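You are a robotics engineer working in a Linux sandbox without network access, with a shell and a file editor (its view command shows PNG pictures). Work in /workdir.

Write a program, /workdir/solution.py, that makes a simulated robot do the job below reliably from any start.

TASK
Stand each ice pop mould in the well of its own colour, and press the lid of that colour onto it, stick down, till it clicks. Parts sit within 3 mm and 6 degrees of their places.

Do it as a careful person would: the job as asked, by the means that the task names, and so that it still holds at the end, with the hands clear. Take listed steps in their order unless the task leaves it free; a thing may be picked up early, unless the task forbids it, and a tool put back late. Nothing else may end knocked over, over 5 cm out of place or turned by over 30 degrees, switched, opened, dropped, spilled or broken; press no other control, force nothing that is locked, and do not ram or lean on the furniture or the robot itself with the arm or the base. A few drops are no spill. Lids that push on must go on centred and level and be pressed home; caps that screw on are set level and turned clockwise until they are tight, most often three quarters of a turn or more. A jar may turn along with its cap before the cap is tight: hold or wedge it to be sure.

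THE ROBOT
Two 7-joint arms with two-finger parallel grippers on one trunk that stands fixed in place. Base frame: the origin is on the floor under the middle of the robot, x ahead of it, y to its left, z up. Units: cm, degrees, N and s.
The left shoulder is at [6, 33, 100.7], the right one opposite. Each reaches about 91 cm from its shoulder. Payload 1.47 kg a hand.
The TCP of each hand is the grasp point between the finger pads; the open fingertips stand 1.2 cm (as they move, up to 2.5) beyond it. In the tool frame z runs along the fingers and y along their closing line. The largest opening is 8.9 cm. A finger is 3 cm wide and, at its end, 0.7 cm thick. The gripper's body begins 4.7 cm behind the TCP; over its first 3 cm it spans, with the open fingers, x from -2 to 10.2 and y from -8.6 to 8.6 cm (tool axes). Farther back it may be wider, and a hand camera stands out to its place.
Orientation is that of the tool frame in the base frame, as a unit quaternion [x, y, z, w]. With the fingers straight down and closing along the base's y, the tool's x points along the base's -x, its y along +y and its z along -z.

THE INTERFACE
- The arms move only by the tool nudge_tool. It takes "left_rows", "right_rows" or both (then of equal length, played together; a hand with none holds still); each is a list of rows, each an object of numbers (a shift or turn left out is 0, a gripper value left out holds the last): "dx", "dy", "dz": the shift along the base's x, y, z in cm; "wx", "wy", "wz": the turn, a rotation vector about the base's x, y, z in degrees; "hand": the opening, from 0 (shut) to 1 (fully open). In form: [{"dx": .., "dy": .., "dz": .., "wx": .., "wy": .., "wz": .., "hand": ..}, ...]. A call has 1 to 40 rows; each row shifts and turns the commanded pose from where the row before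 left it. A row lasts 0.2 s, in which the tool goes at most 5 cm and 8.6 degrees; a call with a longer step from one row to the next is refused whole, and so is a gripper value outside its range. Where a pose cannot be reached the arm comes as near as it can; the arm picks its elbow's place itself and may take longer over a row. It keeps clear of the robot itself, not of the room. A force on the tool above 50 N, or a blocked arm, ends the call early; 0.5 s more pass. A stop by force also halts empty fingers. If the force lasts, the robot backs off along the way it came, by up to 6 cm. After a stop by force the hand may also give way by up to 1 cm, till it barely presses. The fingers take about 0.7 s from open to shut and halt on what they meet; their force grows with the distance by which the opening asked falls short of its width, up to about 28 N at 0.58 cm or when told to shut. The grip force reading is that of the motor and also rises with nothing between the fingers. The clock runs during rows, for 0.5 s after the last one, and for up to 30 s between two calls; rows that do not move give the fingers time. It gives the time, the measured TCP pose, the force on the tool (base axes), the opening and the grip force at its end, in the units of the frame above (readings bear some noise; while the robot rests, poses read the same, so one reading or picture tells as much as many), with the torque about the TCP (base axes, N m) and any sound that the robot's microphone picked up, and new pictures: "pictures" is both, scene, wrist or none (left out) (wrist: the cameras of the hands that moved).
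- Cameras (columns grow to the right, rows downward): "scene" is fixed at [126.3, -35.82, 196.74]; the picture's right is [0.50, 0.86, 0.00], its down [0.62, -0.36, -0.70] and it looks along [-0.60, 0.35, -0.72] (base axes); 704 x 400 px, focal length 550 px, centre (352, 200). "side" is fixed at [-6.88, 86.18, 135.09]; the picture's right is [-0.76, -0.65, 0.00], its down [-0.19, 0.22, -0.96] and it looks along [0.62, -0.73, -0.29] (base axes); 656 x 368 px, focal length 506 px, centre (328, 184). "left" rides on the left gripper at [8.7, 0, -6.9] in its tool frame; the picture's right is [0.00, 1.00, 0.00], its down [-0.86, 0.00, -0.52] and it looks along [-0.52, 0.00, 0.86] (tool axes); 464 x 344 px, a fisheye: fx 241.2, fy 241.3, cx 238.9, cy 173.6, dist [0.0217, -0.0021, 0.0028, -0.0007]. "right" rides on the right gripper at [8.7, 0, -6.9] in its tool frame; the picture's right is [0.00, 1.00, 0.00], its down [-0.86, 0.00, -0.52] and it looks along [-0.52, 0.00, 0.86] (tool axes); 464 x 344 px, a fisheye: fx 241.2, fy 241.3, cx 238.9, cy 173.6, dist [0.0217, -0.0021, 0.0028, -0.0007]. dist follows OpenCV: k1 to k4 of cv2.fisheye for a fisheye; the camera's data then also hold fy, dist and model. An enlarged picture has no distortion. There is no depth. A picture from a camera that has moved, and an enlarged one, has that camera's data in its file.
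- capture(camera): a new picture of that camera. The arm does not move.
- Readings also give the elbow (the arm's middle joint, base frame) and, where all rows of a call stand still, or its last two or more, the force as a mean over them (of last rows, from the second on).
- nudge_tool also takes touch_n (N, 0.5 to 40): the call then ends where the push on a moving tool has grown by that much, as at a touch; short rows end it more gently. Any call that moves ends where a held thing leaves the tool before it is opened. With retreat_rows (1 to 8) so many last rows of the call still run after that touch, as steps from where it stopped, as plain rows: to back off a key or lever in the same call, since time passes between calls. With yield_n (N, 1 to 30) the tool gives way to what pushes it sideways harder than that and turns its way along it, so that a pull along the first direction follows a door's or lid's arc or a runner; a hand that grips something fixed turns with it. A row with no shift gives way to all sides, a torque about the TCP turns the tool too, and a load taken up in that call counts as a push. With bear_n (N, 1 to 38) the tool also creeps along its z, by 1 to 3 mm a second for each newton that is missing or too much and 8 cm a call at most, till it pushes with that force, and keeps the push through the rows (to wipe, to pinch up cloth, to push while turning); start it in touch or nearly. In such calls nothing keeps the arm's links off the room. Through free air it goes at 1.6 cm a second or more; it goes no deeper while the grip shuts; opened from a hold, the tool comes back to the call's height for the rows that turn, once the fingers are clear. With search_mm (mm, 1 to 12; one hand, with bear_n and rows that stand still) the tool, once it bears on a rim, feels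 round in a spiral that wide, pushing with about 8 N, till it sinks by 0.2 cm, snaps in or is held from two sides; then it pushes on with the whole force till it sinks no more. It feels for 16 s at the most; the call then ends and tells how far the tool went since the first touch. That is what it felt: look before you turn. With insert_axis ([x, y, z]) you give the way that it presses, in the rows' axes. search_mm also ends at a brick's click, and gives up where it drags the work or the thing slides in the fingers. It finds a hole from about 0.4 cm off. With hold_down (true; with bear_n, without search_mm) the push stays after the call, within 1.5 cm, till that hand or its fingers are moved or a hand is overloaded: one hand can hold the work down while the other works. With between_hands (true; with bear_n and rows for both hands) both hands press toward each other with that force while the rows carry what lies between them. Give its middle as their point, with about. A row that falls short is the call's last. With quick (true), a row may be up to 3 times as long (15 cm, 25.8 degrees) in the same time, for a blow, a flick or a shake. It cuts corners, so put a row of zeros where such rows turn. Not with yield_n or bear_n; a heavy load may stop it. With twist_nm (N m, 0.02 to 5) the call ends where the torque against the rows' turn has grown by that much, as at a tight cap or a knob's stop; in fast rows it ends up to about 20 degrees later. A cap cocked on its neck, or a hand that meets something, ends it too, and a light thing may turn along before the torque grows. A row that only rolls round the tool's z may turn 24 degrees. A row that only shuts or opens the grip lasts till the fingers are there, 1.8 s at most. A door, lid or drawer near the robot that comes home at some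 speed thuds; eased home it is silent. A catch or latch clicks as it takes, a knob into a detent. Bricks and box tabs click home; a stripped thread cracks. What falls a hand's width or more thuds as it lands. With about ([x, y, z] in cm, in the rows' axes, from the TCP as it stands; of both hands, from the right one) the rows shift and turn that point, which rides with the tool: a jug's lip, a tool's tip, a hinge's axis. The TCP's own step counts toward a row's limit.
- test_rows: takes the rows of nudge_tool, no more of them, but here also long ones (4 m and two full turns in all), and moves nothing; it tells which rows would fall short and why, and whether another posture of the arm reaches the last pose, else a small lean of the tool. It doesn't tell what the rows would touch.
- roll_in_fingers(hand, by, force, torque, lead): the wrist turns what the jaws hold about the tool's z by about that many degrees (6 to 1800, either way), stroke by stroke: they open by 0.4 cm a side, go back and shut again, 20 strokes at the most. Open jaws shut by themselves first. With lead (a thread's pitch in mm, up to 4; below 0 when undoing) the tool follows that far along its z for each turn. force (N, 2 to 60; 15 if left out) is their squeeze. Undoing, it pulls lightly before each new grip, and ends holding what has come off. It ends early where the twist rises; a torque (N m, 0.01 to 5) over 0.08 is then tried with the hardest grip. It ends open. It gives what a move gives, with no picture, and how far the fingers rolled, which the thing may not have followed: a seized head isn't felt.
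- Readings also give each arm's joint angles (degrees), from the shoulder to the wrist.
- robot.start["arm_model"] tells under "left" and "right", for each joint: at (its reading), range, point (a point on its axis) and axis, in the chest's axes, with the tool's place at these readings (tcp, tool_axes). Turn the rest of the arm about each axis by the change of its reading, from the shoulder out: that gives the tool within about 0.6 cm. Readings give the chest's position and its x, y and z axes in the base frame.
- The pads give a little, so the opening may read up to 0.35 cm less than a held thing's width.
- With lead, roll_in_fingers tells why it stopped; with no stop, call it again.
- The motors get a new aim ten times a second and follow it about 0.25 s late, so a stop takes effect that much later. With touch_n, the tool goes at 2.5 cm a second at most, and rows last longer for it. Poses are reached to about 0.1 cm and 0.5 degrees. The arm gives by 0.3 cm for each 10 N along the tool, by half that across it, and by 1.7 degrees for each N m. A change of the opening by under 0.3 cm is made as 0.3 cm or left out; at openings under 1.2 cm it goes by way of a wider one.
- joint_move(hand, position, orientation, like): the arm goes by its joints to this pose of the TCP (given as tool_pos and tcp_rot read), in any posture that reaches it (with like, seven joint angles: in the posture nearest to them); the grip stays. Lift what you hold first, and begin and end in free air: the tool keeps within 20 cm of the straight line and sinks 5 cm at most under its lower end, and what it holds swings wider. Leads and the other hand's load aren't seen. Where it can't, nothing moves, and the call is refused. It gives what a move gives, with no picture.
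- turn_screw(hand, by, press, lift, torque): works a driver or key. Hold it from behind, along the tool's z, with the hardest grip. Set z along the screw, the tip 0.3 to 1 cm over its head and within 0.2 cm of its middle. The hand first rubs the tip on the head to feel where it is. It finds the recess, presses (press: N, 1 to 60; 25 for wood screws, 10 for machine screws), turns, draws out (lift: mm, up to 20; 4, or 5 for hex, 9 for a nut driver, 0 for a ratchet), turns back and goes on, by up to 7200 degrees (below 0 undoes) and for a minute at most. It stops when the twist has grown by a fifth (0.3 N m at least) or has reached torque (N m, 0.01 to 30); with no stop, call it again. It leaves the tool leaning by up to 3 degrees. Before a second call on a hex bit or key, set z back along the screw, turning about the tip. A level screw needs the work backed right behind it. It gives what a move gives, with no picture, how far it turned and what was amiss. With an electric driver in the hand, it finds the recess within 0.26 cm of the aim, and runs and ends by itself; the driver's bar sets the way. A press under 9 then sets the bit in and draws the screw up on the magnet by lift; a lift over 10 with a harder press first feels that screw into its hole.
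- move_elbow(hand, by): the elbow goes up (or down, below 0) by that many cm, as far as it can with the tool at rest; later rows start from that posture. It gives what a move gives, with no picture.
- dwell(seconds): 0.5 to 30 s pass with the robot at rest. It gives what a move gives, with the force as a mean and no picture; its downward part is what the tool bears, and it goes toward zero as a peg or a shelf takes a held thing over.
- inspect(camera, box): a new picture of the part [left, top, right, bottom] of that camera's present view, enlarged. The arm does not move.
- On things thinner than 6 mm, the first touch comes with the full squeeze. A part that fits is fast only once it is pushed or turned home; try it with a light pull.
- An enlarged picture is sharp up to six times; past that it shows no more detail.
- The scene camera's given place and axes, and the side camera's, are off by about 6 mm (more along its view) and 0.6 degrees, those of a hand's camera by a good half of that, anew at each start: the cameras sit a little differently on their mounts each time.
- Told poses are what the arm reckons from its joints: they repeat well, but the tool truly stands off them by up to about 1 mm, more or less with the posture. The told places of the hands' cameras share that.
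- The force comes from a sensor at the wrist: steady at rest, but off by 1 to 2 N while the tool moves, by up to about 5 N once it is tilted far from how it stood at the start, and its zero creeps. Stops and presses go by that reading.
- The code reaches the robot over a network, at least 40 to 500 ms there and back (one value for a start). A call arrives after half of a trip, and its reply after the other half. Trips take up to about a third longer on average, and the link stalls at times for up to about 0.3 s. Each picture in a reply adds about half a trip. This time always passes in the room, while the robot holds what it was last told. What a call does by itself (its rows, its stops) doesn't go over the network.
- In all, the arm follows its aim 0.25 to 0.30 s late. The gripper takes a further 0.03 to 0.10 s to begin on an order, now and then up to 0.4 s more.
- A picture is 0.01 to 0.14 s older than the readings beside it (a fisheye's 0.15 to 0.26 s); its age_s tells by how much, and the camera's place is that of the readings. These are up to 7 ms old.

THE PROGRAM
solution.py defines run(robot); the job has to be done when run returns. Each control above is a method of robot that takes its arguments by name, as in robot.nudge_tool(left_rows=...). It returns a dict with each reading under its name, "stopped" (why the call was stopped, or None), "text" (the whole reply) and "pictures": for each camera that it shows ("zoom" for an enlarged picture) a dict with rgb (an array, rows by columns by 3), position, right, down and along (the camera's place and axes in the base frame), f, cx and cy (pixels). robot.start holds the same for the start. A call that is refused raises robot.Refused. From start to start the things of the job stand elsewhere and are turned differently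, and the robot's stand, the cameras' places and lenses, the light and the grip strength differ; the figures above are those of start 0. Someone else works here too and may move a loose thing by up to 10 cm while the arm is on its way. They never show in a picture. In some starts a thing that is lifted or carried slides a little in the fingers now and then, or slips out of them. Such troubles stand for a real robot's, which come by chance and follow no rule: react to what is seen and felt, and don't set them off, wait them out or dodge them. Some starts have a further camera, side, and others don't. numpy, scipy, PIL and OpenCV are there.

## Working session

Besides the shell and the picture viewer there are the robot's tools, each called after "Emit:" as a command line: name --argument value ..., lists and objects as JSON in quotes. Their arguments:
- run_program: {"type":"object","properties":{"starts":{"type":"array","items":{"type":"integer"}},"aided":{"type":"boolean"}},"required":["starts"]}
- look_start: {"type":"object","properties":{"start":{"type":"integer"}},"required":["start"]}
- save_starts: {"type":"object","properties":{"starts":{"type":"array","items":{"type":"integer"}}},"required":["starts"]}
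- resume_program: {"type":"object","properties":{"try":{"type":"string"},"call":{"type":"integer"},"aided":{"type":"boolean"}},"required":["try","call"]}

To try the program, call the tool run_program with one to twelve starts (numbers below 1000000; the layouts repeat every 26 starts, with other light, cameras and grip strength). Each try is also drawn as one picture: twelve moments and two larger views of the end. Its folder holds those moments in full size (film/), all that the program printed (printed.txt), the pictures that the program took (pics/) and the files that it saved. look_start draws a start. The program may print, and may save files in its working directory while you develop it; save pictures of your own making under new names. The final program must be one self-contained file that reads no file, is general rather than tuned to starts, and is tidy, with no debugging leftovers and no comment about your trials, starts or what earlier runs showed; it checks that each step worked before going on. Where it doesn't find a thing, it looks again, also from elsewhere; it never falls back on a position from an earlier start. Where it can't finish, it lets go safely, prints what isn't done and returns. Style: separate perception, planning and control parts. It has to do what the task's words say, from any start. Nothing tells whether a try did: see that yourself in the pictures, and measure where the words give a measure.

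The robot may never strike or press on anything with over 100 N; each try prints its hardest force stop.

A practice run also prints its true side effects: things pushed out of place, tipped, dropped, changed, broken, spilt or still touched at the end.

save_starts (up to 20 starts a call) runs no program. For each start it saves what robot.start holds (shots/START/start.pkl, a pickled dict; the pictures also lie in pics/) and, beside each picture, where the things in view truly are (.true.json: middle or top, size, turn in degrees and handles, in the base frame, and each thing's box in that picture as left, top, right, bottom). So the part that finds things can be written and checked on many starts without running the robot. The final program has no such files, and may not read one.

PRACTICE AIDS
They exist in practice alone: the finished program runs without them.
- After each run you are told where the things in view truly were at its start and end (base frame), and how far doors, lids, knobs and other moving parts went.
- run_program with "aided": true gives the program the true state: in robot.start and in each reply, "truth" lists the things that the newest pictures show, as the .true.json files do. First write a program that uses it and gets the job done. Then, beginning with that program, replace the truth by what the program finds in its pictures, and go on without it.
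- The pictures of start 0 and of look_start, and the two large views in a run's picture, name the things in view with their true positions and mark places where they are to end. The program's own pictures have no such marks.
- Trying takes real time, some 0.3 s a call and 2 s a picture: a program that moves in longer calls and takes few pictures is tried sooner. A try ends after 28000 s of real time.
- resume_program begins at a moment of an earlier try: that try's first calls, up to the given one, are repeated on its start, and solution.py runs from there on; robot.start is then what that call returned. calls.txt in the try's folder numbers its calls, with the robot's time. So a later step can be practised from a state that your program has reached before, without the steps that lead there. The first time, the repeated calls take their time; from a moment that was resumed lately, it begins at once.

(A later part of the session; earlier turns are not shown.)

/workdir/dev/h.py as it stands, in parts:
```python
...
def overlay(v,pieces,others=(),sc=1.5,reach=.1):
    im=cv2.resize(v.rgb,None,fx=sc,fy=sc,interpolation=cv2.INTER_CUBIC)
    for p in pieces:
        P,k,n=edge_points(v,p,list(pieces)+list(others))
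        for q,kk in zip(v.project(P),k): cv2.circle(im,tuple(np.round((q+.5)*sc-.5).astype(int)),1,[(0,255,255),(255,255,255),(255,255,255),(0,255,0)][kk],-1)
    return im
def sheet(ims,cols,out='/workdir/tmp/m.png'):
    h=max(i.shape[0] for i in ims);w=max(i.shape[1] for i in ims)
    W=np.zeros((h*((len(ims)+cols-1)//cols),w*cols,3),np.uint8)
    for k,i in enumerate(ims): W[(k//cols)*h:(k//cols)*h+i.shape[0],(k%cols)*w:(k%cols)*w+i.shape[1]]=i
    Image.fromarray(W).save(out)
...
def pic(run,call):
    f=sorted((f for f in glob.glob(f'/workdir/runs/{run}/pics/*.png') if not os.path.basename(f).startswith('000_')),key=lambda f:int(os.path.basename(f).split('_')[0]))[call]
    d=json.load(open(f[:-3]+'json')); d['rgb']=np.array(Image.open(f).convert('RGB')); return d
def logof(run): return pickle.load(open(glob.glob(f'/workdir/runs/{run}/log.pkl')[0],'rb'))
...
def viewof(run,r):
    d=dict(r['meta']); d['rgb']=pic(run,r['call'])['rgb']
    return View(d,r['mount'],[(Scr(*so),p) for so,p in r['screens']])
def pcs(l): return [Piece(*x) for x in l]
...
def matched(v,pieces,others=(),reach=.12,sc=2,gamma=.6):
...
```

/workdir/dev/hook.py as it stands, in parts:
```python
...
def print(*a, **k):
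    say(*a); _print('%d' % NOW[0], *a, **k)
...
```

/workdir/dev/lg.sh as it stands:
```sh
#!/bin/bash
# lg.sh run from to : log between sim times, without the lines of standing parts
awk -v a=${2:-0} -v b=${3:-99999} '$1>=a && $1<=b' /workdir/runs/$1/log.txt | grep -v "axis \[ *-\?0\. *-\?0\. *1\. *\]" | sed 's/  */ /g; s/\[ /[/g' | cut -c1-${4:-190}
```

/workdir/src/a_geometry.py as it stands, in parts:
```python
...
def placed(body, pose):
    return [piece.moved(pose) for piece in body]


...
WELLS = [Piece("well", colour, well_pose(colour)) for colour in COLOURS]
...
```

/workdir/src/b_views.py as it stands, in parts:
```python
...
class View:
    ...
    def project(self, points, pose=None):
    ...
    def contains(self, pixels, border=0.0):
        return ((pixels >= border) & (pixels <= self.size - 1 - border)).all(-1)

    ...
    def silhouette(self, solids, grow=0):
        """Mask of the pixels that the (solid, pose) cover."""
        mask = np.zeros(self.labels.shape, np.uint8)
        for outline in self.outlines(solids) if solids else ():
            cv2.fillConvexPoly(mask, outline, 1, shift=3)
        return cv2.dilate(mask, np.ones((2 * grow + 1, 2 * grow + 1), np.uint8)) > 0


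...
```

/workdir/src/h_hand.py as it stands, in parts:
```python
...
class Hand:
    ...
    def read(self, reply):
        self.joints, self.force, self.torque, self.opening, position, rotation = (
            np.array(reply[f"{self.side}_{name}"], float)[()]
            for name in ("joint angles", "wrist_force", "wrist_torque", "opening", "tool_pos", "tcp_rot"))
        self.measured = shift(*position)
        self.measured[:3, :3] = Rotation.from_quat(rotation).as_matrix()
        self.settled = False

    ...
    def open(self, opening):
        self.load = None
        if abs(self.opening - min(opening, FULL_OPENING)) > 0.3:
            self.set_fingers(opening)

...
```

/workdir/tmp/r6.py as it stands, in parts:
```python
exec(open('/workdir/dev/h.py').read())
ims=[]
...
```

```bash
cd /workdir && cat > tmp/d1.py <<'E'
import glob,re,numpy as np
num=lambda s:[float(x) for x in re.findall(r'-?\d+\.?\d*',s)]
out={'mould':[],'lid':[]}
for f in sorted(glob.glob('runs/019_*/log.txt')+glob.glob('runs/021_*/log.txt')):
    L=open(f).read().split('\n')[:400]
    for i,l in enumerate(L):
        m=re.search(r"TEST drop of (\('(\w+)', '\w+'\))",l)
        if not m: continue
        part=m.group(1)
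        p=[x for x in L[:i] if 'PLAN '+part+' Fetch' in x][-1]; w=num(p[p.index('['):])[:3]
        thud=any('thud' in x for x in L[i-2:i+2])
        j=next((k for k in range(i,len(L)) if 'parts: missing' in L[k]),None)
        if j is None: continue
        q=[x for x in L[j:j+25] if '       '+part in x]
        if not q: out[m.group(2)].append((99,f[5:16],w,None,thud)); continue
        v=num(q[0][q[0].index('['):]); mid=np.array(v[:3])+4.3*np.array(v[3:6])
        out[m.group(2)].append((np.hypot(*(mid[:2]-w[:2])),f[5:16],w,v[5],thud))
for k,v in out.items():
    v.sort(key=lambda x:x[0]); print(k,len(v),' '.join('%.0f%s'%(x[0],'u' if x[3] and x[3]>.9 else '') for x in v)); print([ (x[1],x[2]) for x in v if x[0]>18])
E
python tmp/d1.py; grep -h "has_slid" runs/022_*/log.txt | sed 's/\[/ /;s/\]/ /' | awk '{print $4, ($11<0?-$11:$11)}' | awk '{k=$1; b=($2<1)?0:($2<2)?1:($2<3)?2:($2<5)?3:5; n[k" "b]++} END{for(k in n) print k,n[k]}' | sort; grep -c SLID runs/022_*/log.txt | tr '\n' ' '
```

```text
mould 45 2 3u 3u 3u 3u 4u 5 5u 5 5 6 6 6 6 6 8 8 8 8 8 9 9 9 9 9 10 10 10 10 10 10 11 11 11 12 12 12 13 15 20 42u 99 99 99 99
[('021_start58', [47.06, 24.6, 98.26]), ('019_start34', [64.14, 23.67, 98.25]), ('019_start26', [51.26, 34.35, 98.23]), ('019_start35', [58.33, 33.73, 98.19]), ('021_start55', [63.17, 42.43, 98.25]), ('021_start62', [51.62, 22.62, 98.26])]
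lid 28 0u 0u 0u 0u 0u 0u 0u 1 3u 4 4u 7u 7 9 10 10 11 11 11 13 13 13u 14 14 15 22 99 99
[('021_start60', [64.99, -31.11, 98.67]), ('019_start31', [48.28, -33.68, 98.63]), ('019_start36', [49.68, -22.74, 98.6])]
('lid', 0 49
('lid', 1 5
('lid', 2 5
('lid', 3 3
('lid', 5 1
('mould', 0 57
('mould', 1 1
('mould', 2 1
('mould', 5 1
runs/022_start64/log.txt:1 runs/022_start65/log.txt:0 runs/022_start66/log.txt:0 runs/022_start67/log.txt:0 runs/022_start68/log.txt:0 runs/022_start69/log.txt:0 runs/022_start70/log.txt:0 runs/022_start71/log.txt:0 runs/022_start78/log.txt:0 runs/022_start79/log.txt:0 runs/022_start80/log.txt:0 runs/022_start81/log.txt:0 
```

```bash
cd /workdir && cat > tmp/e1.py <<'E'
exec(open('/workdir/dev/h.py').read())
ims=[]
for s in (80,64,65,66,69,71):
    run='022_start%d'%s; r=[r for r in logof(run) if r['what']=='parts'][0]
    vs=[viewof(run,x) for x in r['views']]
    X,Y=np.meshgrid(np.arange(100,25,-.4),np.arange(85,-85,-.4),indexing='ij'); P=np.stack([X,Y,X*0+90],-1)
    out=np.zeros(X.shape+(3,),np.uint8); best=np.full(X.shape,1e9)
    for v in vs:
        px=v.project(P).astype(np.float32); d=np.linalg.norm(P-v.eye,axis=-1); ok=v.contains(px,3)&(d<best)
        sil=v.silhouette(v.screens,6).astype(np.uint8); ok&=cv2.remap(sil,px[...,0],px[...,1],0)==0
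        im=cv2.remap(v.rgb,px[...,0],px[...,1],1); out[ok]=im[ok]; best[ok]=d[ok]
    for y in range(-80,81,20): cv2.putText(out,str(y),(int((85-y)/.4)-8,10),0,.35,(0,255,255),1); out[12:18,int((85-y)/.4)]=255
    for x in range(40,100,10): cv2.putText(out,str(x),(0,int((100-x)/.4)+4),0,.35,(0,255,255),1)
    ims.append(cv2.resize(out,None,fx=1.6,fy=1.6))
sheet(ims,2)
E
OMP_NUM_THREADS=1 python tmp/e1.py
```

```text
(no output)
```

View /workdir/tmp/m.png

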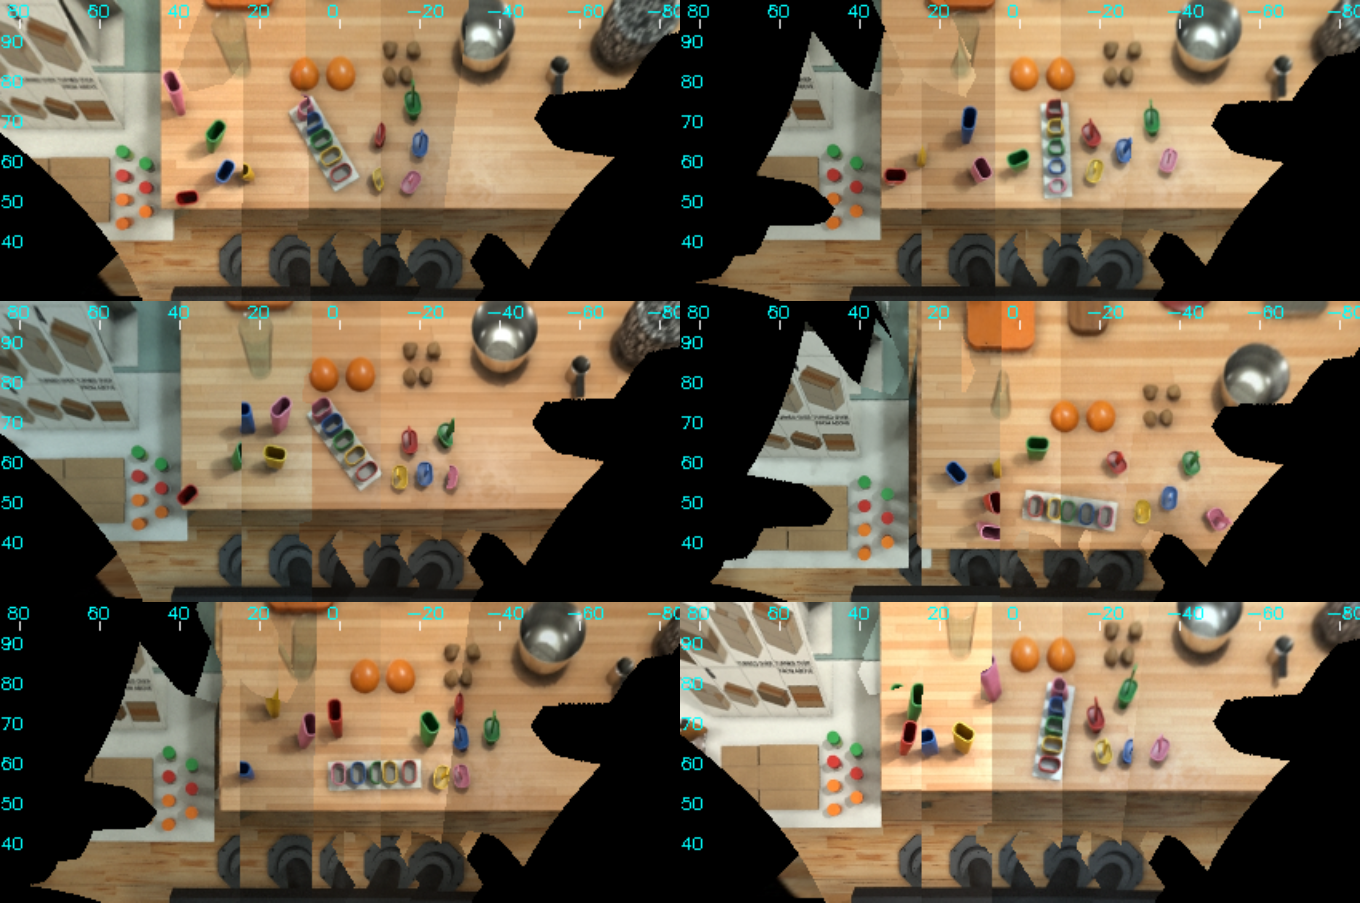

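```bash
cd /workdir && dev/lg.sh 022_start65 550 730 | cut -c1-220 | sed 's/seated \[.*\] cpu/cpu/' | head -40; echo; dev/lg.sh 022_start68 0 100 | cut -c1-200 | head
```

```text
 550.7 c291 feel left 0.00 off [-0.01 0.05 -0.08 0.11 0.18 0.15]
 551.7 c292 grip 0.44 of 0.44 [0.3 0.1 -0.1]
 553.6 c293 ! nudge_tool [] stopped in row 6 (right hand): the held thing left the tool; the commanded pose is now the measured one
 553.6 c293 Setback: the red lid slipped out of the right hand.
 569.4 c305 parts: missing [] seated [('lid', 'blue'), ('lid', 'green'), ('lid', 'pink'), ('lid', 'yellow'), ('mould', 'blue'), ('mould', 'green'), ('mould', 'pink'), ('mould', 'red'), ('mou
 569.4 c305 ('lid', 'red') [64.43 -13.93 91.04] axis [0.29 0.93 0.21] yaw 163
 569.4 c305 PLAN [('lid', 'red')] NoneType None cpu 12.5
 569.4 c305 PLAN ('lid', 'red') Drag ('right', array([64.4 , -12.42, 95.37]), array([0.47, 0.81, 0.34]), array([0.17, 0.3 , -0.94]), array([-6.16, -12.2 ])) cpu 4.3
 591.9 c308 loose ('lid', 'red') p103 (array([65.34, -9.82, 91.7 ]), 'moved', array([-0.07, -0.2 , -0.09]), 'turned 2', 'axis', array([0.32, 0.93, 0.21])) 0.77/0.89 cpu 0.1
 598.5 c311 feel left 0.99 off [-0.01 0.01 0.99 -0.24 0. -0.33]
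 599.5 c312 set_on F [-0.7 -0.4 4. ]
 603.7 c313 dragged [58.14 -24.89 95.22 -146.48 -82.19 -25.58] F [0.1 0.2 -0.7]
 605.1 c315 Setback: the red lid is no longer where it was.
 621.4 c327 parts: missing [] seated [('lid', 'blue'), ('lid', 'green'), ('lid', 'pink'), ('lid', 'yellow'), ('mould', 'blue'), ('mould', 'green'), ('mould', 'pink'), ('mould', 'red'), ('mou
 621.4 c327 ('lid', 'red') [64.32 -13.9 91.04] axis [0.29 0.93 0.21] yaw 163
 621.4 c327 PLAN [('lid', 'red')] NoneType None cpu 10.9
 621.4 c327 PLAN ('lid', 'red') Drag ('right', array([65.4 , -12.7 , 95.37]), array([0. , 0.94, 0.34]), array([0. , 0.34, -0.94]), array([-6.05, -12.22])) cpu 3.4
 642.1 c330 loose ('lid', 'red') p111 (array([65.32, -9.82, 91.69]), 'moved', array([0.03, -0.23, -0.1 ]), 'turned 2', 'axis', array([0.32, 0.93, 0.21])) 0.77/0.87 cpu 0.1
 649.3 c333 feel left 1.02 off [0.1 0.01 1.02 -0.01 -0.03 -0.21]
 650.3 c334 set_on F [0. -0.4 4.5]
 654.6 c335 dragged [59.19 -25.17 95.2 -118.34 -114.83 -20.92] F [0.5 0.1 -0.4]
 656.8 c337 Setback: the red lid is no longer where it was.
 697.0 c363 parts: missing [] seated [('lid', 'blue'), ('lid', 'green'), ('lid', 'pink'), ('lid', 'yellow'), ('mould', 'blue'), ('mould', 'green'), ('mould', 'pink'), ('mould', 'red'), ('mou
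 697.0 c363 ('lid', 'red') [64.42 -14. 91.04] axis [0.29 0.93 0.21] yaw 163
 697.0 c363 PLAN ('lid', 'red') Fetch relay 2.51 right 5.27 [65.47 -10.66 93.33] [-0.25 -0.81 -0.53] [0.16 0.51 -0.85] [65.47 -10.66 108.31] [12. 18. 0. 83. 31. 65. 109.] cpu 8.9
 716.3 c366 loose ('lid', 'red') p125 (array([65.38, -9.8 , 91.77]), 'moved', array([-0.01, -0.11, -0.02]), 'turned 1', 'axis', array([0.31, 0.93, 0.21])) 0.79/0.86 cpu 0.1
 722.3 c368 feel left 0.00 off [-0.02 0.08 -0. 0.06 0.09 0.07]
 724.1 c369 grip 5.04 of 5.27 [0.6 -0.2 -0.2]
 725.9 c370 PLAN ('lid', 'red') Handover 0.20 0.44 [0. 0. -1.] [59.25 2.89 114.99] [0. 0.71 -0.71] [21. 18. 0. 77. 44. 72. 101.] cpu 1.3

 39.9 c22 calibrate [-0.62 -0.26 -0.3 -0.44 -0.03 -0.79] [48.11 -12.78 90.12 -0.09 0.02 7.4 ] 0.37 from [48.02 -12.85 90.09 0. 0. 6.07]
 39.9 c22 Setback: the right camera's views of the rack don't agree.
 84.5 c44 calibrate [-0.58 -0.22 -0.3 -0.35 -0.12 -0.92] [48.1 -12.76 90.16 0.02 0.01 7.52] 0.49 from [48.06 -12.85 90.12 0. 0. 6.67]
```

```bash
cd /workdir && cat > tmp/v2.py <<'E'
exec(open('/workdir/dev/h.py').read())
ims=[]
def add(im,t):
    s=460/max(im.shape[:2]); im=cv2.resize(im,None,fx=s,fy=s,interpolation=cv2.INTER_AREA); cv2.putText(im,t,(4,16),0,.55,(255,255,255),2); ims.append(im)
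run='022_start71'
r=[r for r in logof(run) if r['what']=='loose' and r['views'][0]['call']==98][0]; v=viewof(run,r['views'][0]); add(overlay(v,pcs(r['old']),sc=1),'71:98')
add(pic(run,97)['rgb'],'71:97')
run='022_start68'
r=[r for r in logof(run) if r['what']=='calibrate'][0]
for x in r['views']:
    v=viewof(run,x); v.pose=v.told@r['result'][0]; add(matched(v,placed(WELLS,r['result'][1]),sc=1),'68:%d'%x['call'])
sheet(ims,4)
E
OMP_NUM_THREADS=1 python tmp/v2.py
```

```text
(no output)
```

View /workdir/tmp/m.png

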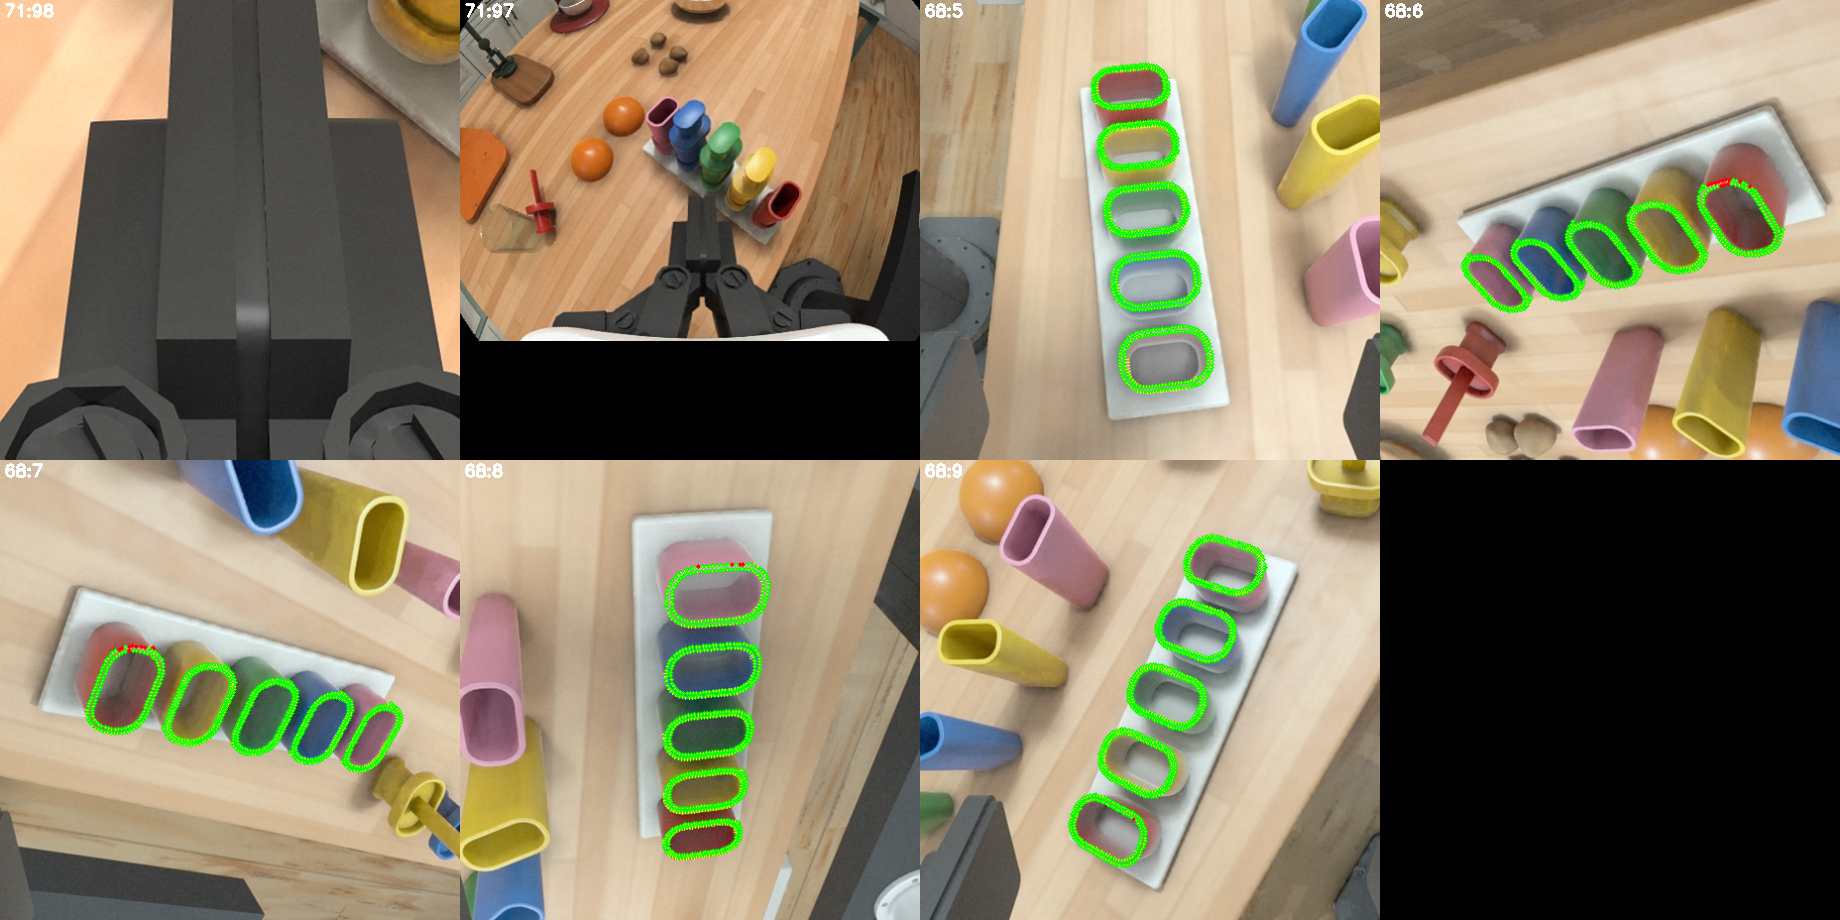

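```bash
cd /workdir && cat dev/mc.py; cat dev/dry.py; grep -h -A3 "PLAN.*Drag (" runs/021_start5[4579]/log.txt | grep "Drag (\|feel\|set_on" | sed 's/  */ /g; s/array//g' | cut -c1-170 | head -20; grep -h "dragged" runs/021_start5[4579]/log.txt | sed 's/  */ /g'| head
```

```text
# mc.py kind seed count : offline plans for parts that have fallen over
src=open('/workdir/dev/dry.py').read().split("if __name__")[0]; exec(src)
L=pickle.load(open('/workdir/tmp/layouts.pkl','rb'))
def case(kind,seed):
    rng=np.random.default_rng(seed); i=int(rng.integers(20)); lay=dict(L[i])
    sc=Scene(); sc.rack=lay['rack']; sc.loose={p:Piece(*p,lay[p]) for p in PARTS}; sc.mark_zone()
    part=(kind,COLOURS[rng.integers(5)])
    # all that can go first is in place
    seated=[p for p in PARTS if p!=part and not (kind=='mould' and p[0]=='lid')]
    for p in seated: sc.seated.add(p); del sc.loose[p]
    around=Obstacles(sc,but=[part])
    r=int(rng.choice(len(RESTS[kind]),p=[0,.65,.3,.05] if kind=='mould' else [0,.4,.3,.15,.15]))
    while True:
        a=rng.uniform(0,6.283); d=rng.uniform(3,12)
        pose=shift(lay[part][0,3]+d*np.cos(a),lay[part][1,3]+d*np.sin(a),sc.table)@turn(z=rng.uniform(0,360))@RESTS[kind][r]
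        if distance_to_points(BOUNDS[kind],pose,around.points)>0 and pose[0,3]>36: break
    lay[part]=pose
    return i,lay,part,seated,sc.zone,r
if __name__=='__main__':
    kind=sys.argv[1]; bad=0
    seeds=list(map(int,sys.argv[2].split(','))) if ',' in sys.argv[2] else range(int(sys.argv[2]),int(sys.argv[2])+int(sys.argv[3]))
    for seed in seeds:
        i,lay,part,seated,zone,r=case(kind,seed); t=time.time(); pose=lay[part]
        ok,out=dry(lay,pickle.load(open(f'/workdir/shots/{i%20}/start.pkl','rb')),parts=[part],seated=seated,zone=zone); bad+=not ok
        print(seed,i,'rest',r,Piece(*part,pose).middle()[:2].round(),'dir',round(np.degrees(np.arctan2(pose[1,2],pose[0,2]))),'%.0fs'%(time.time()-t),*out,flush=True)
    print('bad',bad)
exec(open('/workdir/dev/h.py').read())
class FH:
    def __init__(s,start,side):
        s.side=side; s.arm=Arm(start,side); s.pose,s.joints=s.arm.parked; s.opening=4.; s.load=None
    def carried(s): return [] if s.load is None else [s.load.moved(s.pose)]
EX=[]
def lean(T): return round(np.degrees(np.arccos(np.clip(-T[2,2],-1,1))))
def dry(lay,start,verbose=False,parts=PARTS,seated=(),zone=None):
    sc=Scene(); sc.rack=lay['rack']; sc.loose={p:Piece(*p,lay[p]) for p in PARTS if p in lay}; sc.mark_zone()
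    if zone is not None: sc.zone=zone
    for p in seated: sc.seated.add(p); sc.loose.pop(p,None)
    H=[FH(start,s) for s in HANDS]; pl=Planner(sc,H); out=[]; ok=True
    def go(h,pose,q):
        if np.abs(q-h.joints).max()<1: return ''
        r=pl.route(h,pose,q)
        if r and h.load is not None:
            c=[h.joints]+[x[1] for x in r]; T=np.concatenate([h.arm.sweep(a,b) for a,b in zip(c,c[1:])])
            EX.append(((T@np.r_[h.load.middle(),1])[:,0]-sc.zone[:,0,0].min()))
        h.pose,h.joints=pose,q
        return '!NOROUTE' if r is None else '~'*(len(r)-1)
    def alone(h,pose,q): o=pl.other(h); return go(o,*o.arm.parked)+go(h,pose,q)
    for part in parts:
        if part not in sc.loose: continue
        txt=part[0][0]+part[1][0]+':'
        for n in range(10):
            _,plan,relay=pl.next_step([part]) or (part in sc.loose and pl.make_room(part)) or (0,None,0)
            hold=next((h for h in H if h.load),None)
            if plan is None:
                txt+=' !NONE'; ok=False
                for h in H: h.load=None
                break
            if isinstance(plan,Fetch):
                h=plan.hand; h.opening=plan.grasp.width+2; txt+=alone(h,plan.visit.gate,plan.visit.posture)
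                txt+=' %s%s%d'%(h.side[0].upper(),'e' if plan.grasp.width>3.6 else 's',lean(plan.visit.work))
                h.load=load_of(part,plan.grasp); h.opening=plan.grasp.width; del sc.loose[part]
            elif isinstance(plan,Drag):
                h=plan.hand; txt+=alone(h,plan.visit.gate,plan.visit.posture)+' DRAG%s'%plan.way.round(); sc.loose[part]=sc.loose[part].moved(shift(*plan.way))
            elif isinstance(plan,Handover):
                t=pl.other(hold); t.opening=plan.grasp.width+2
                txt+=alone(hold,plan.gate,plan.posture)+go(t,plan.taker_gate,plan.taker_posture)+'>'
                t.pose=plan.taker_gate@shift(z=7); t.joints=t.arm.solve(t.pose)[0][0]; t.load=load_of(part,plan.grasp); t.opening=plan.grasp.width
                hold.load=None; hold.opening+=2; hold.pose=hold.pose@shift(z=-7); hold.joints=hold.arm.solve(hold.pose)[0][0]
                txt+=go(hold,*hold.arm.parked)+('e' if plan.grasp.width>3.6 else 's')
            else:
                txt+=alone(hold,plan.gate,plan.posture); piece=hold.load.moved(plan.work); hold.load=None
                txt+=' %s%d(%.1f)'%('RELAY' if relay else '',lean(plan.work),plan.cost)
                if relay: sc.loose[part]=piece
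                else: sc.seated.add(part); break
        else: txt+=' !LOOP'; ok=False
        out.append(txt)
    return ok and not any('!' in t for t in out),out
if __name__=='__main__':
    L=pickle.load(open(sys.argv[1],'rb'))
    for i in map(int,sys.argv[2:]):
        t=time.time(); ok,out=dry(L[i],pickle.load(open(f'/workdir/shots/{i%20}/start.pkl','rb')))
        e=np.concatenate(EX); print(i,ok,'over front: <0 %.2f <4 %.2f mean %.1f'%((e<0).mean(),(e<4).mean(),e.mean()),EX.clear() or '','%.0fs'%(time.time()-t),L[i]['rack'][:2,3].round(),round(heading(L[i]['rack'])),' | '.join(out),flush=True)
 108.2 c54 PLAN ('mould', 'pink') Drag ('left', ([81.51, 39.45, 94.31]), ([0.81, 0.47, 0.34]), ([ 0.3 , 0.17, -0.94]), ([-14.47, -17.91])) cpu 0.2
 131.6 c58 PLAN ('mould', 'pink') Drag ('left', ([80.88, 39.28, 94.43]), ([0.81, 0.47, 0.34]), ([ 0.3 , 0.17, -0.94]), ([-13.91, -18.03])) cpu 0.3
 142.5 c64 feel left 1.42 off [-0.03 -0.02 1.42 0.11 0.13 -0.06]
 143.8 c65 set_on F [-1.1 0.3 5. ]
 207.3 c91 PLAN ('mould', 'pink') Drag ('left', ([68.62, 23.01, 95.05]), ([-0.5 , -0.87, -0. ]), ([ 0., 0., -1.]), ([-11.73, -6.64])) cpu 0.8
 227.7 c96 feel left 0.67 off [ 0.03 -0.01 0.67 0.13 0.03 -0.04]
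 228.8 c97 set_on F [1.2 0.1 4.4]
 105.2 c57 PLAN ('mould', 'pink') Drag ('left', ([56.83, 38.21, 95. ]), ([ 1., -0., -0.]), ([-0., 0., -1.]), ([ 4.57, -6.54])) cpu 1.5
 132.7 c63 feel left 0.61 off [ 0.08 0.03 0.6 -0.33 -0.04 0.26]
 133.7 c64 set_on F [ 0.2 -0.3 4.2]
 114.8 c55 PLAN ('mould', 'pink') Drag ('right', ([48.73, 0.98, 95.01]), ([ 0.5 , 0.87, -0. ]), ([-0., -0., -1.]), ([ 4.73, -4.64])) cpu 3.4
 139.2 c58 PLAN ('mould', 'pink') Drag ('left', ([49.01, 0.86, 95.13]), ([-0.5 , -0.87, -0. ]), ([ 0., 0., -1.]), ([ 4.55, -4.79])) cpu 3.6
 156.7 c64 feel left 0.53 off [-0. -0.05 0.52 0.22 0.07 -0.13]
 157.9 c65 set_on F [-0.3 -0.1 4. ]
 364.6 c156 PLAN ('lid', 'pink') Drag ('right', ([ 57.69, -48.74, 96.07]), ([ 0., 1., -0.]), ([-0., -0., -1.]), ([-4.18, 3.93])) cpu 0.7
 383.9 c159 PLAN ('lid', 'pink') Drag ('right', ([ 58.19, -49.52, 96. ]), ([ 0.5 , 0.87, -0. ]), ([-0., -0., -1.]), ([-4.54, 6.57])) cpu 0.9
 400.2 c164 feel left 0.66 off [ 0.03 -0.03 0.66 -0.07 -0.26 0.01]
 401.3 c165 set_on F [2.3 0. 4.6]
 541.3 c226 PLAN ('mould', 'green') Drag ('left', ([61.37, 8.4 , 96.81]), ([ 0.5 , 0.87, -0. ]), ([-0., -0., -1.]), ([-7.79, -6.07])) cpu 1.4
 552.3 c229 PLAN ('mould', 'green') Drag ('left', ([61.06, 8.12, 96.77]), ([-0.5 , -0.87, -0. ]), ([ 0., 0., -1.]), ([-7.63, -6.04])) cpu 1.5
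 150.4 c66 dragged [ 67.05 21.45 95.09 -166.26 -44.63 -29.93] F [1.6 1.6 5.8]
 232.9 c98 dragged [ 57.01 16.39 94.93 -89.5 155.51 0. ] F [0.6 0.6 4.1]
 136.3 c65 dragged [ 61.37 31.71 94.99 -179.76 -1.62 0.72] F [-1.1 1. 6.7]
 160.4 c66 dragged [ 53.28 -3.9 94.93 89.3 -156.28 -0.18] F [-1.6 1.4 5.7]
 404.8 c166 dragged [ 53.67 -42.77 95.7 -155.71 -90.08 0.54] F [ 0.1 -0.1 -0.1]
4206.9 c1344 dragged [ 62.33 -3.83 96.18 -145.35 -84.72 -25.28] F [-1.1 1.2 0.6]
 653.3 c251 dragged [ 66.01 0.11 95.88 167.18 -44.56 28.24] F [-0.1 0.2 1.4]
```

```bash
cd /workdir && dev/lg.sh 022_start64 595 662 | cut -c1-200 | head -30; cat > tmp/p1.py <<'E'
import glob,re
num=lambda s:[float(x) for x in re.findall(r'-?\d+\.?\d*',s)]
for f in sorted(glob.glob('runs/022_*/log.txt')+glob.glob('runs/020_*/log.txt')):
    L=open(f).read().split('\n')
    for i,l in enumerate(L):
        if "has_slid ('lid'" in l:
            g=[x for x in L[:i] if 'measure_load (' in x][-1]; ld=[x for x in L[:i] if '      load' in x][-1]
            G=num(g[g.index('['):]); H=num(l[l.index('['):]); D=num(ld[ld.index('['):])
            j=i+1
            while j<len(L)-1 and 'PLAN' not in L[j]: j+=1
            seg=L[i:j]; n=sum('probe' in x for x in seg); ok=any('snap' in x for x in seg)
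            if abs(H[4])>1.5 or n>3 or not ok or abs(G[4])>2: print(f[5:16],l[:6],'gate',G[0],G[2],G[4],G[6],'took',D[4],'| near',H[0],H[2],H[4],H[6],'probes',n,'OK' if ok else 'FAIL' if n else 'replan')
E
python tmp/p1.py
```

```text
 597.7 c263 feel left 0.00 off [-0.01 -0.09 0.01 -0.06 -0.4 -0.12]
 599.1 c264 grip 2.00 of 2.18 [1.3 0.3 0.1]
 604.6 c267 PLAN ('lid', 'yellow') Visit 0.99 [66.67 -8.72 102.78] [-0.03 0.77 -0.64] [0.03 -0.64 -0.77] [61.72 -5.32 114.47] [24. 27. 0. 64. 37. 73. 110.] cpu 0.9
 604.6 c267 REFUSED joint_move it found no way there; nothing moved
 619.6 c271 measure_load ('lid', 'yellow') p91 [-0.04 -0.04 -0. 0.05 -2.21 0.09] 0.82 n1 cpu 0.1
 619.6 c271 load [-0.25 -0.03 0.33 -0.01 -0.05 -0.07]
 619.6 c272 measure_seated ('mould', 'yellow') p92 [0.15 -0.02 0.08 0.36 -0.24 0.45] 0.96 n1 cpu 0.1
 623.3 c274 has_slid ('lid', 'yellow') p93 [0.23 0.01 -0.35 0.03 -2.13 -0.03] 0.79 n1 cpu 0.1
 627.9 c275 feel left 0.00 off [0.04 -0.09 -0. 0.16 -0.1 -0.05]
 630.0 c276 probe left [-0.05 -0.01 0.26] c [-0.69 -0.58] F [-1. 0.6 7.2] open 2.15
 633.5 c278 probe left [-0.08 -0. 0.23] c [-0.62 1.47] F [0.8 -0.7 6.4] open 2.15
 637.0 c280 probe left [-0.15 0.01 0.31] c [1.87 -1.41] F [-1.6 0.8 8.2] open 2.15
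 640.4 c282 probe left [0.09 -0.03 0.35] c [1.32 1.2 ] F [0.8 1.3 8.4] open 2.15
 643.9 c284 probe left [-0.06 -0.08 0.36] c [1.89 2.3 ] F [0.2 0.7 7.2] open 2.15
 647.3 c286 probe left [0.03 0.01 0.38] c [1.63 -1.26] F [-1.3 0.4 9. ] open 2.15
 650.8 c288 probe left [0.13 -0.03 0.23] c [-1.34 -0.78] F [-0.3 -0.6 6.8] open 2.15
 654.5 c290 probe left [0.11 -0.03 0.37] c [1.78 2.23] F [0.4 0. 7.7] open 2.15
 657.9 c292 probe left [-0. 0.02 0.26] c [-1.57 -0.98] F [-1.2 0.7 7.4] open 2.15
 661.4 c294 probe left [0.09 -0.08 0.35] c [1.65 1.24] F [0.9 0.2 8.2] open 2.15
020_start16  243.7 gate -0.29 0.38 1.64 0.77 took -0.02 | near -0.17 0.24 1.53 0.72 probes 1 OK
020_start17  356.6 gate -0.0 -0.01 0.34 0.71 took -0.02 | near -0.02 0.15 -2.77 0.7 probes 5 OK
020_start17  425.4 gate -0.06 0.14 0.17 0.68 took 0.02 | near 0.05 -0.06 1.62 0.59 probes 1 OK
020_start17  481.5 gate -0.08 0.16 0.55 0.75 took -0.02 | near 0.06 -0.17 -3.54 0.73 probes 4 OK
020_start19  547.1 gate 0.05 -0.19 -0.57 0.77 took -0.03 | near 0.01 0.04 -0.47 0.74 probes 0 replan
020_start38  582.0 gate 0.07 -0.03 4.5 0.75 took 4.5 | near -0.0 0.0 0.16 0.77 probes 1 OK
020_start38  742.3 gate 0.11 -0.02 -0.72 0.67 took -0.03 | near 0.13 -0.08 -0.82 0.66 probes 0 replan
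020_start41  424.6 gate -0.03 -0.01 -0.36 0.65 took -0.12 | near 0.04 -0.03 -0.12 0.65 probes 4 OK
020_start42  304.3 gate -0.31 0.43 1.81 0.73 took -0.06 | near -0.25 0.41 1.98 0.7 probes 1 OK
020_start43  389.4 gate -0.01 0.06 -0.28 0.72 took -0.28 | near -0.05 0.21 -3.39 0.71 probes 2 OK
020_start43  452.2 gate -0.01 0.05 -0.21 0.7 took -0.03 | near -0.42 0.4 -9.68 0.67 probes 1 OK
020_start43  512.4 gate -0.05 0.07 0.4 0.73 took -0.01 | near 0.0 -0.06 -3.53 0.75 probes 1 OK
020_start45  600.1 gate -0.12 0.12 3.47 0.52 took 3.47 | near 0.1 -0.05 -0.65 0.68 probes 1 OK
020_start45  714.5 gate 0.04 0.02 0.12 0.78 took 0.03 | near -0.05 0.06 0.2 0.75 probes 0 replan
022_start64  495.8 gate 0.17 -0.15 -3.52 0.8 took -3.52 | near 0.0 -0.01 0.01 0.75 probes 1 OK
022_start64  623.3 gate -0.04 -0.0 -2.21 0.82 took -0.05 | near 0.23 -0.35 -2.13 0.79 probes 24 FAIL
022_start64  753.5 gate 0.39 -0.36 -2.64 0.83 took -0.03 | near 0.14 -0.35 -5.52 0.82 probes 2 OK
022_start64  807.3 gate -0.15 0.53 -0.7 0.63 took -0.04 | near 0.1 -0.05 -0.82 0.63 probes 0 replan
022_start64  864.1 gate -0.12 -0.11 4.79 0.72 took 4.79 | near -0.01 0.0 0.24 0.69 probes 1 OK
022_start66  370.7 gate -0.03 0.06 -0.3 0.72 took -0.08 | near -0.0 0.08 -2.1 0.7 probes 1 OK
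022_start66  510.1 gate -0.1 0.16 -0.17 0.73 took -0.05 | near 0.05 0.06 -2.7 0.66 probes 1 OK
022_start66  574.3 gate -0.05 -0.04 -2.51 0.72 took -2.51 | near 0.02 -0.02 0.08 0.71 probes 1 OK
022_start67  415.9 gate 0.18 0.04 -2.03 0.78 took -2.03 | near 0.01 -0.01 0.09 0.74 probes 1 OK
022_start68  446.8 gate -0.02 0.06 -0.43 0.74 took -0.07 | near -0.0 0.06 -1.62 0.73 probes 1 OK
022_start69  507.1 gate -0.08 0.14 -5.01 0.73 took -5.01 | near -0.03 -0.02 2.04 0.68 probes 4 OK
022_start69  596.2 gate -0.06 -0.0 -0.16 0.7 took -0.02 | near 0.02 0.1 -3.3 0.69 probes 1 OK
022_start69  716.8 gate -0.08 0.11 1.0 0.75 took -0.03 | near 0.32 -0.09 -4.1 0.72 probes 1 FAIL
022_start71  475.8 gate -0.15 0.12 -2.88 0.7 took -2.88 | near 0.08 -0.09 -0.43 0.72 probes 1 OK
022_start71  540.2 gate -0.48 0.88 2.19 0.59 took -0.04 | near -0.19 -0.15 2.01 0.67 probes 1 FAIL
022_start71  613.2 gate 0.25 -0.16 -1.03 0.76 took -0.0 | near -0.01 0.02 -0.02 0.85 probes 0 replan
022_start78  486.5 gate 0.01 0.11 0.09 0.72 took 0.02 | near 0.12 0.07 -4.02 0.65 probes 1 OK
022_start80  470.0 gate -0.03 -0.12 -2.57 0.73 took -2.57 | near 0.0 -0.01 0.2 0.76 probes 1 OK
022_start81  597.5 gate 0.08 -0.15 -3.18 0.69 took -3.18 | near 0.01 -0.01 0.29 0.7 probes 2 OK
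```

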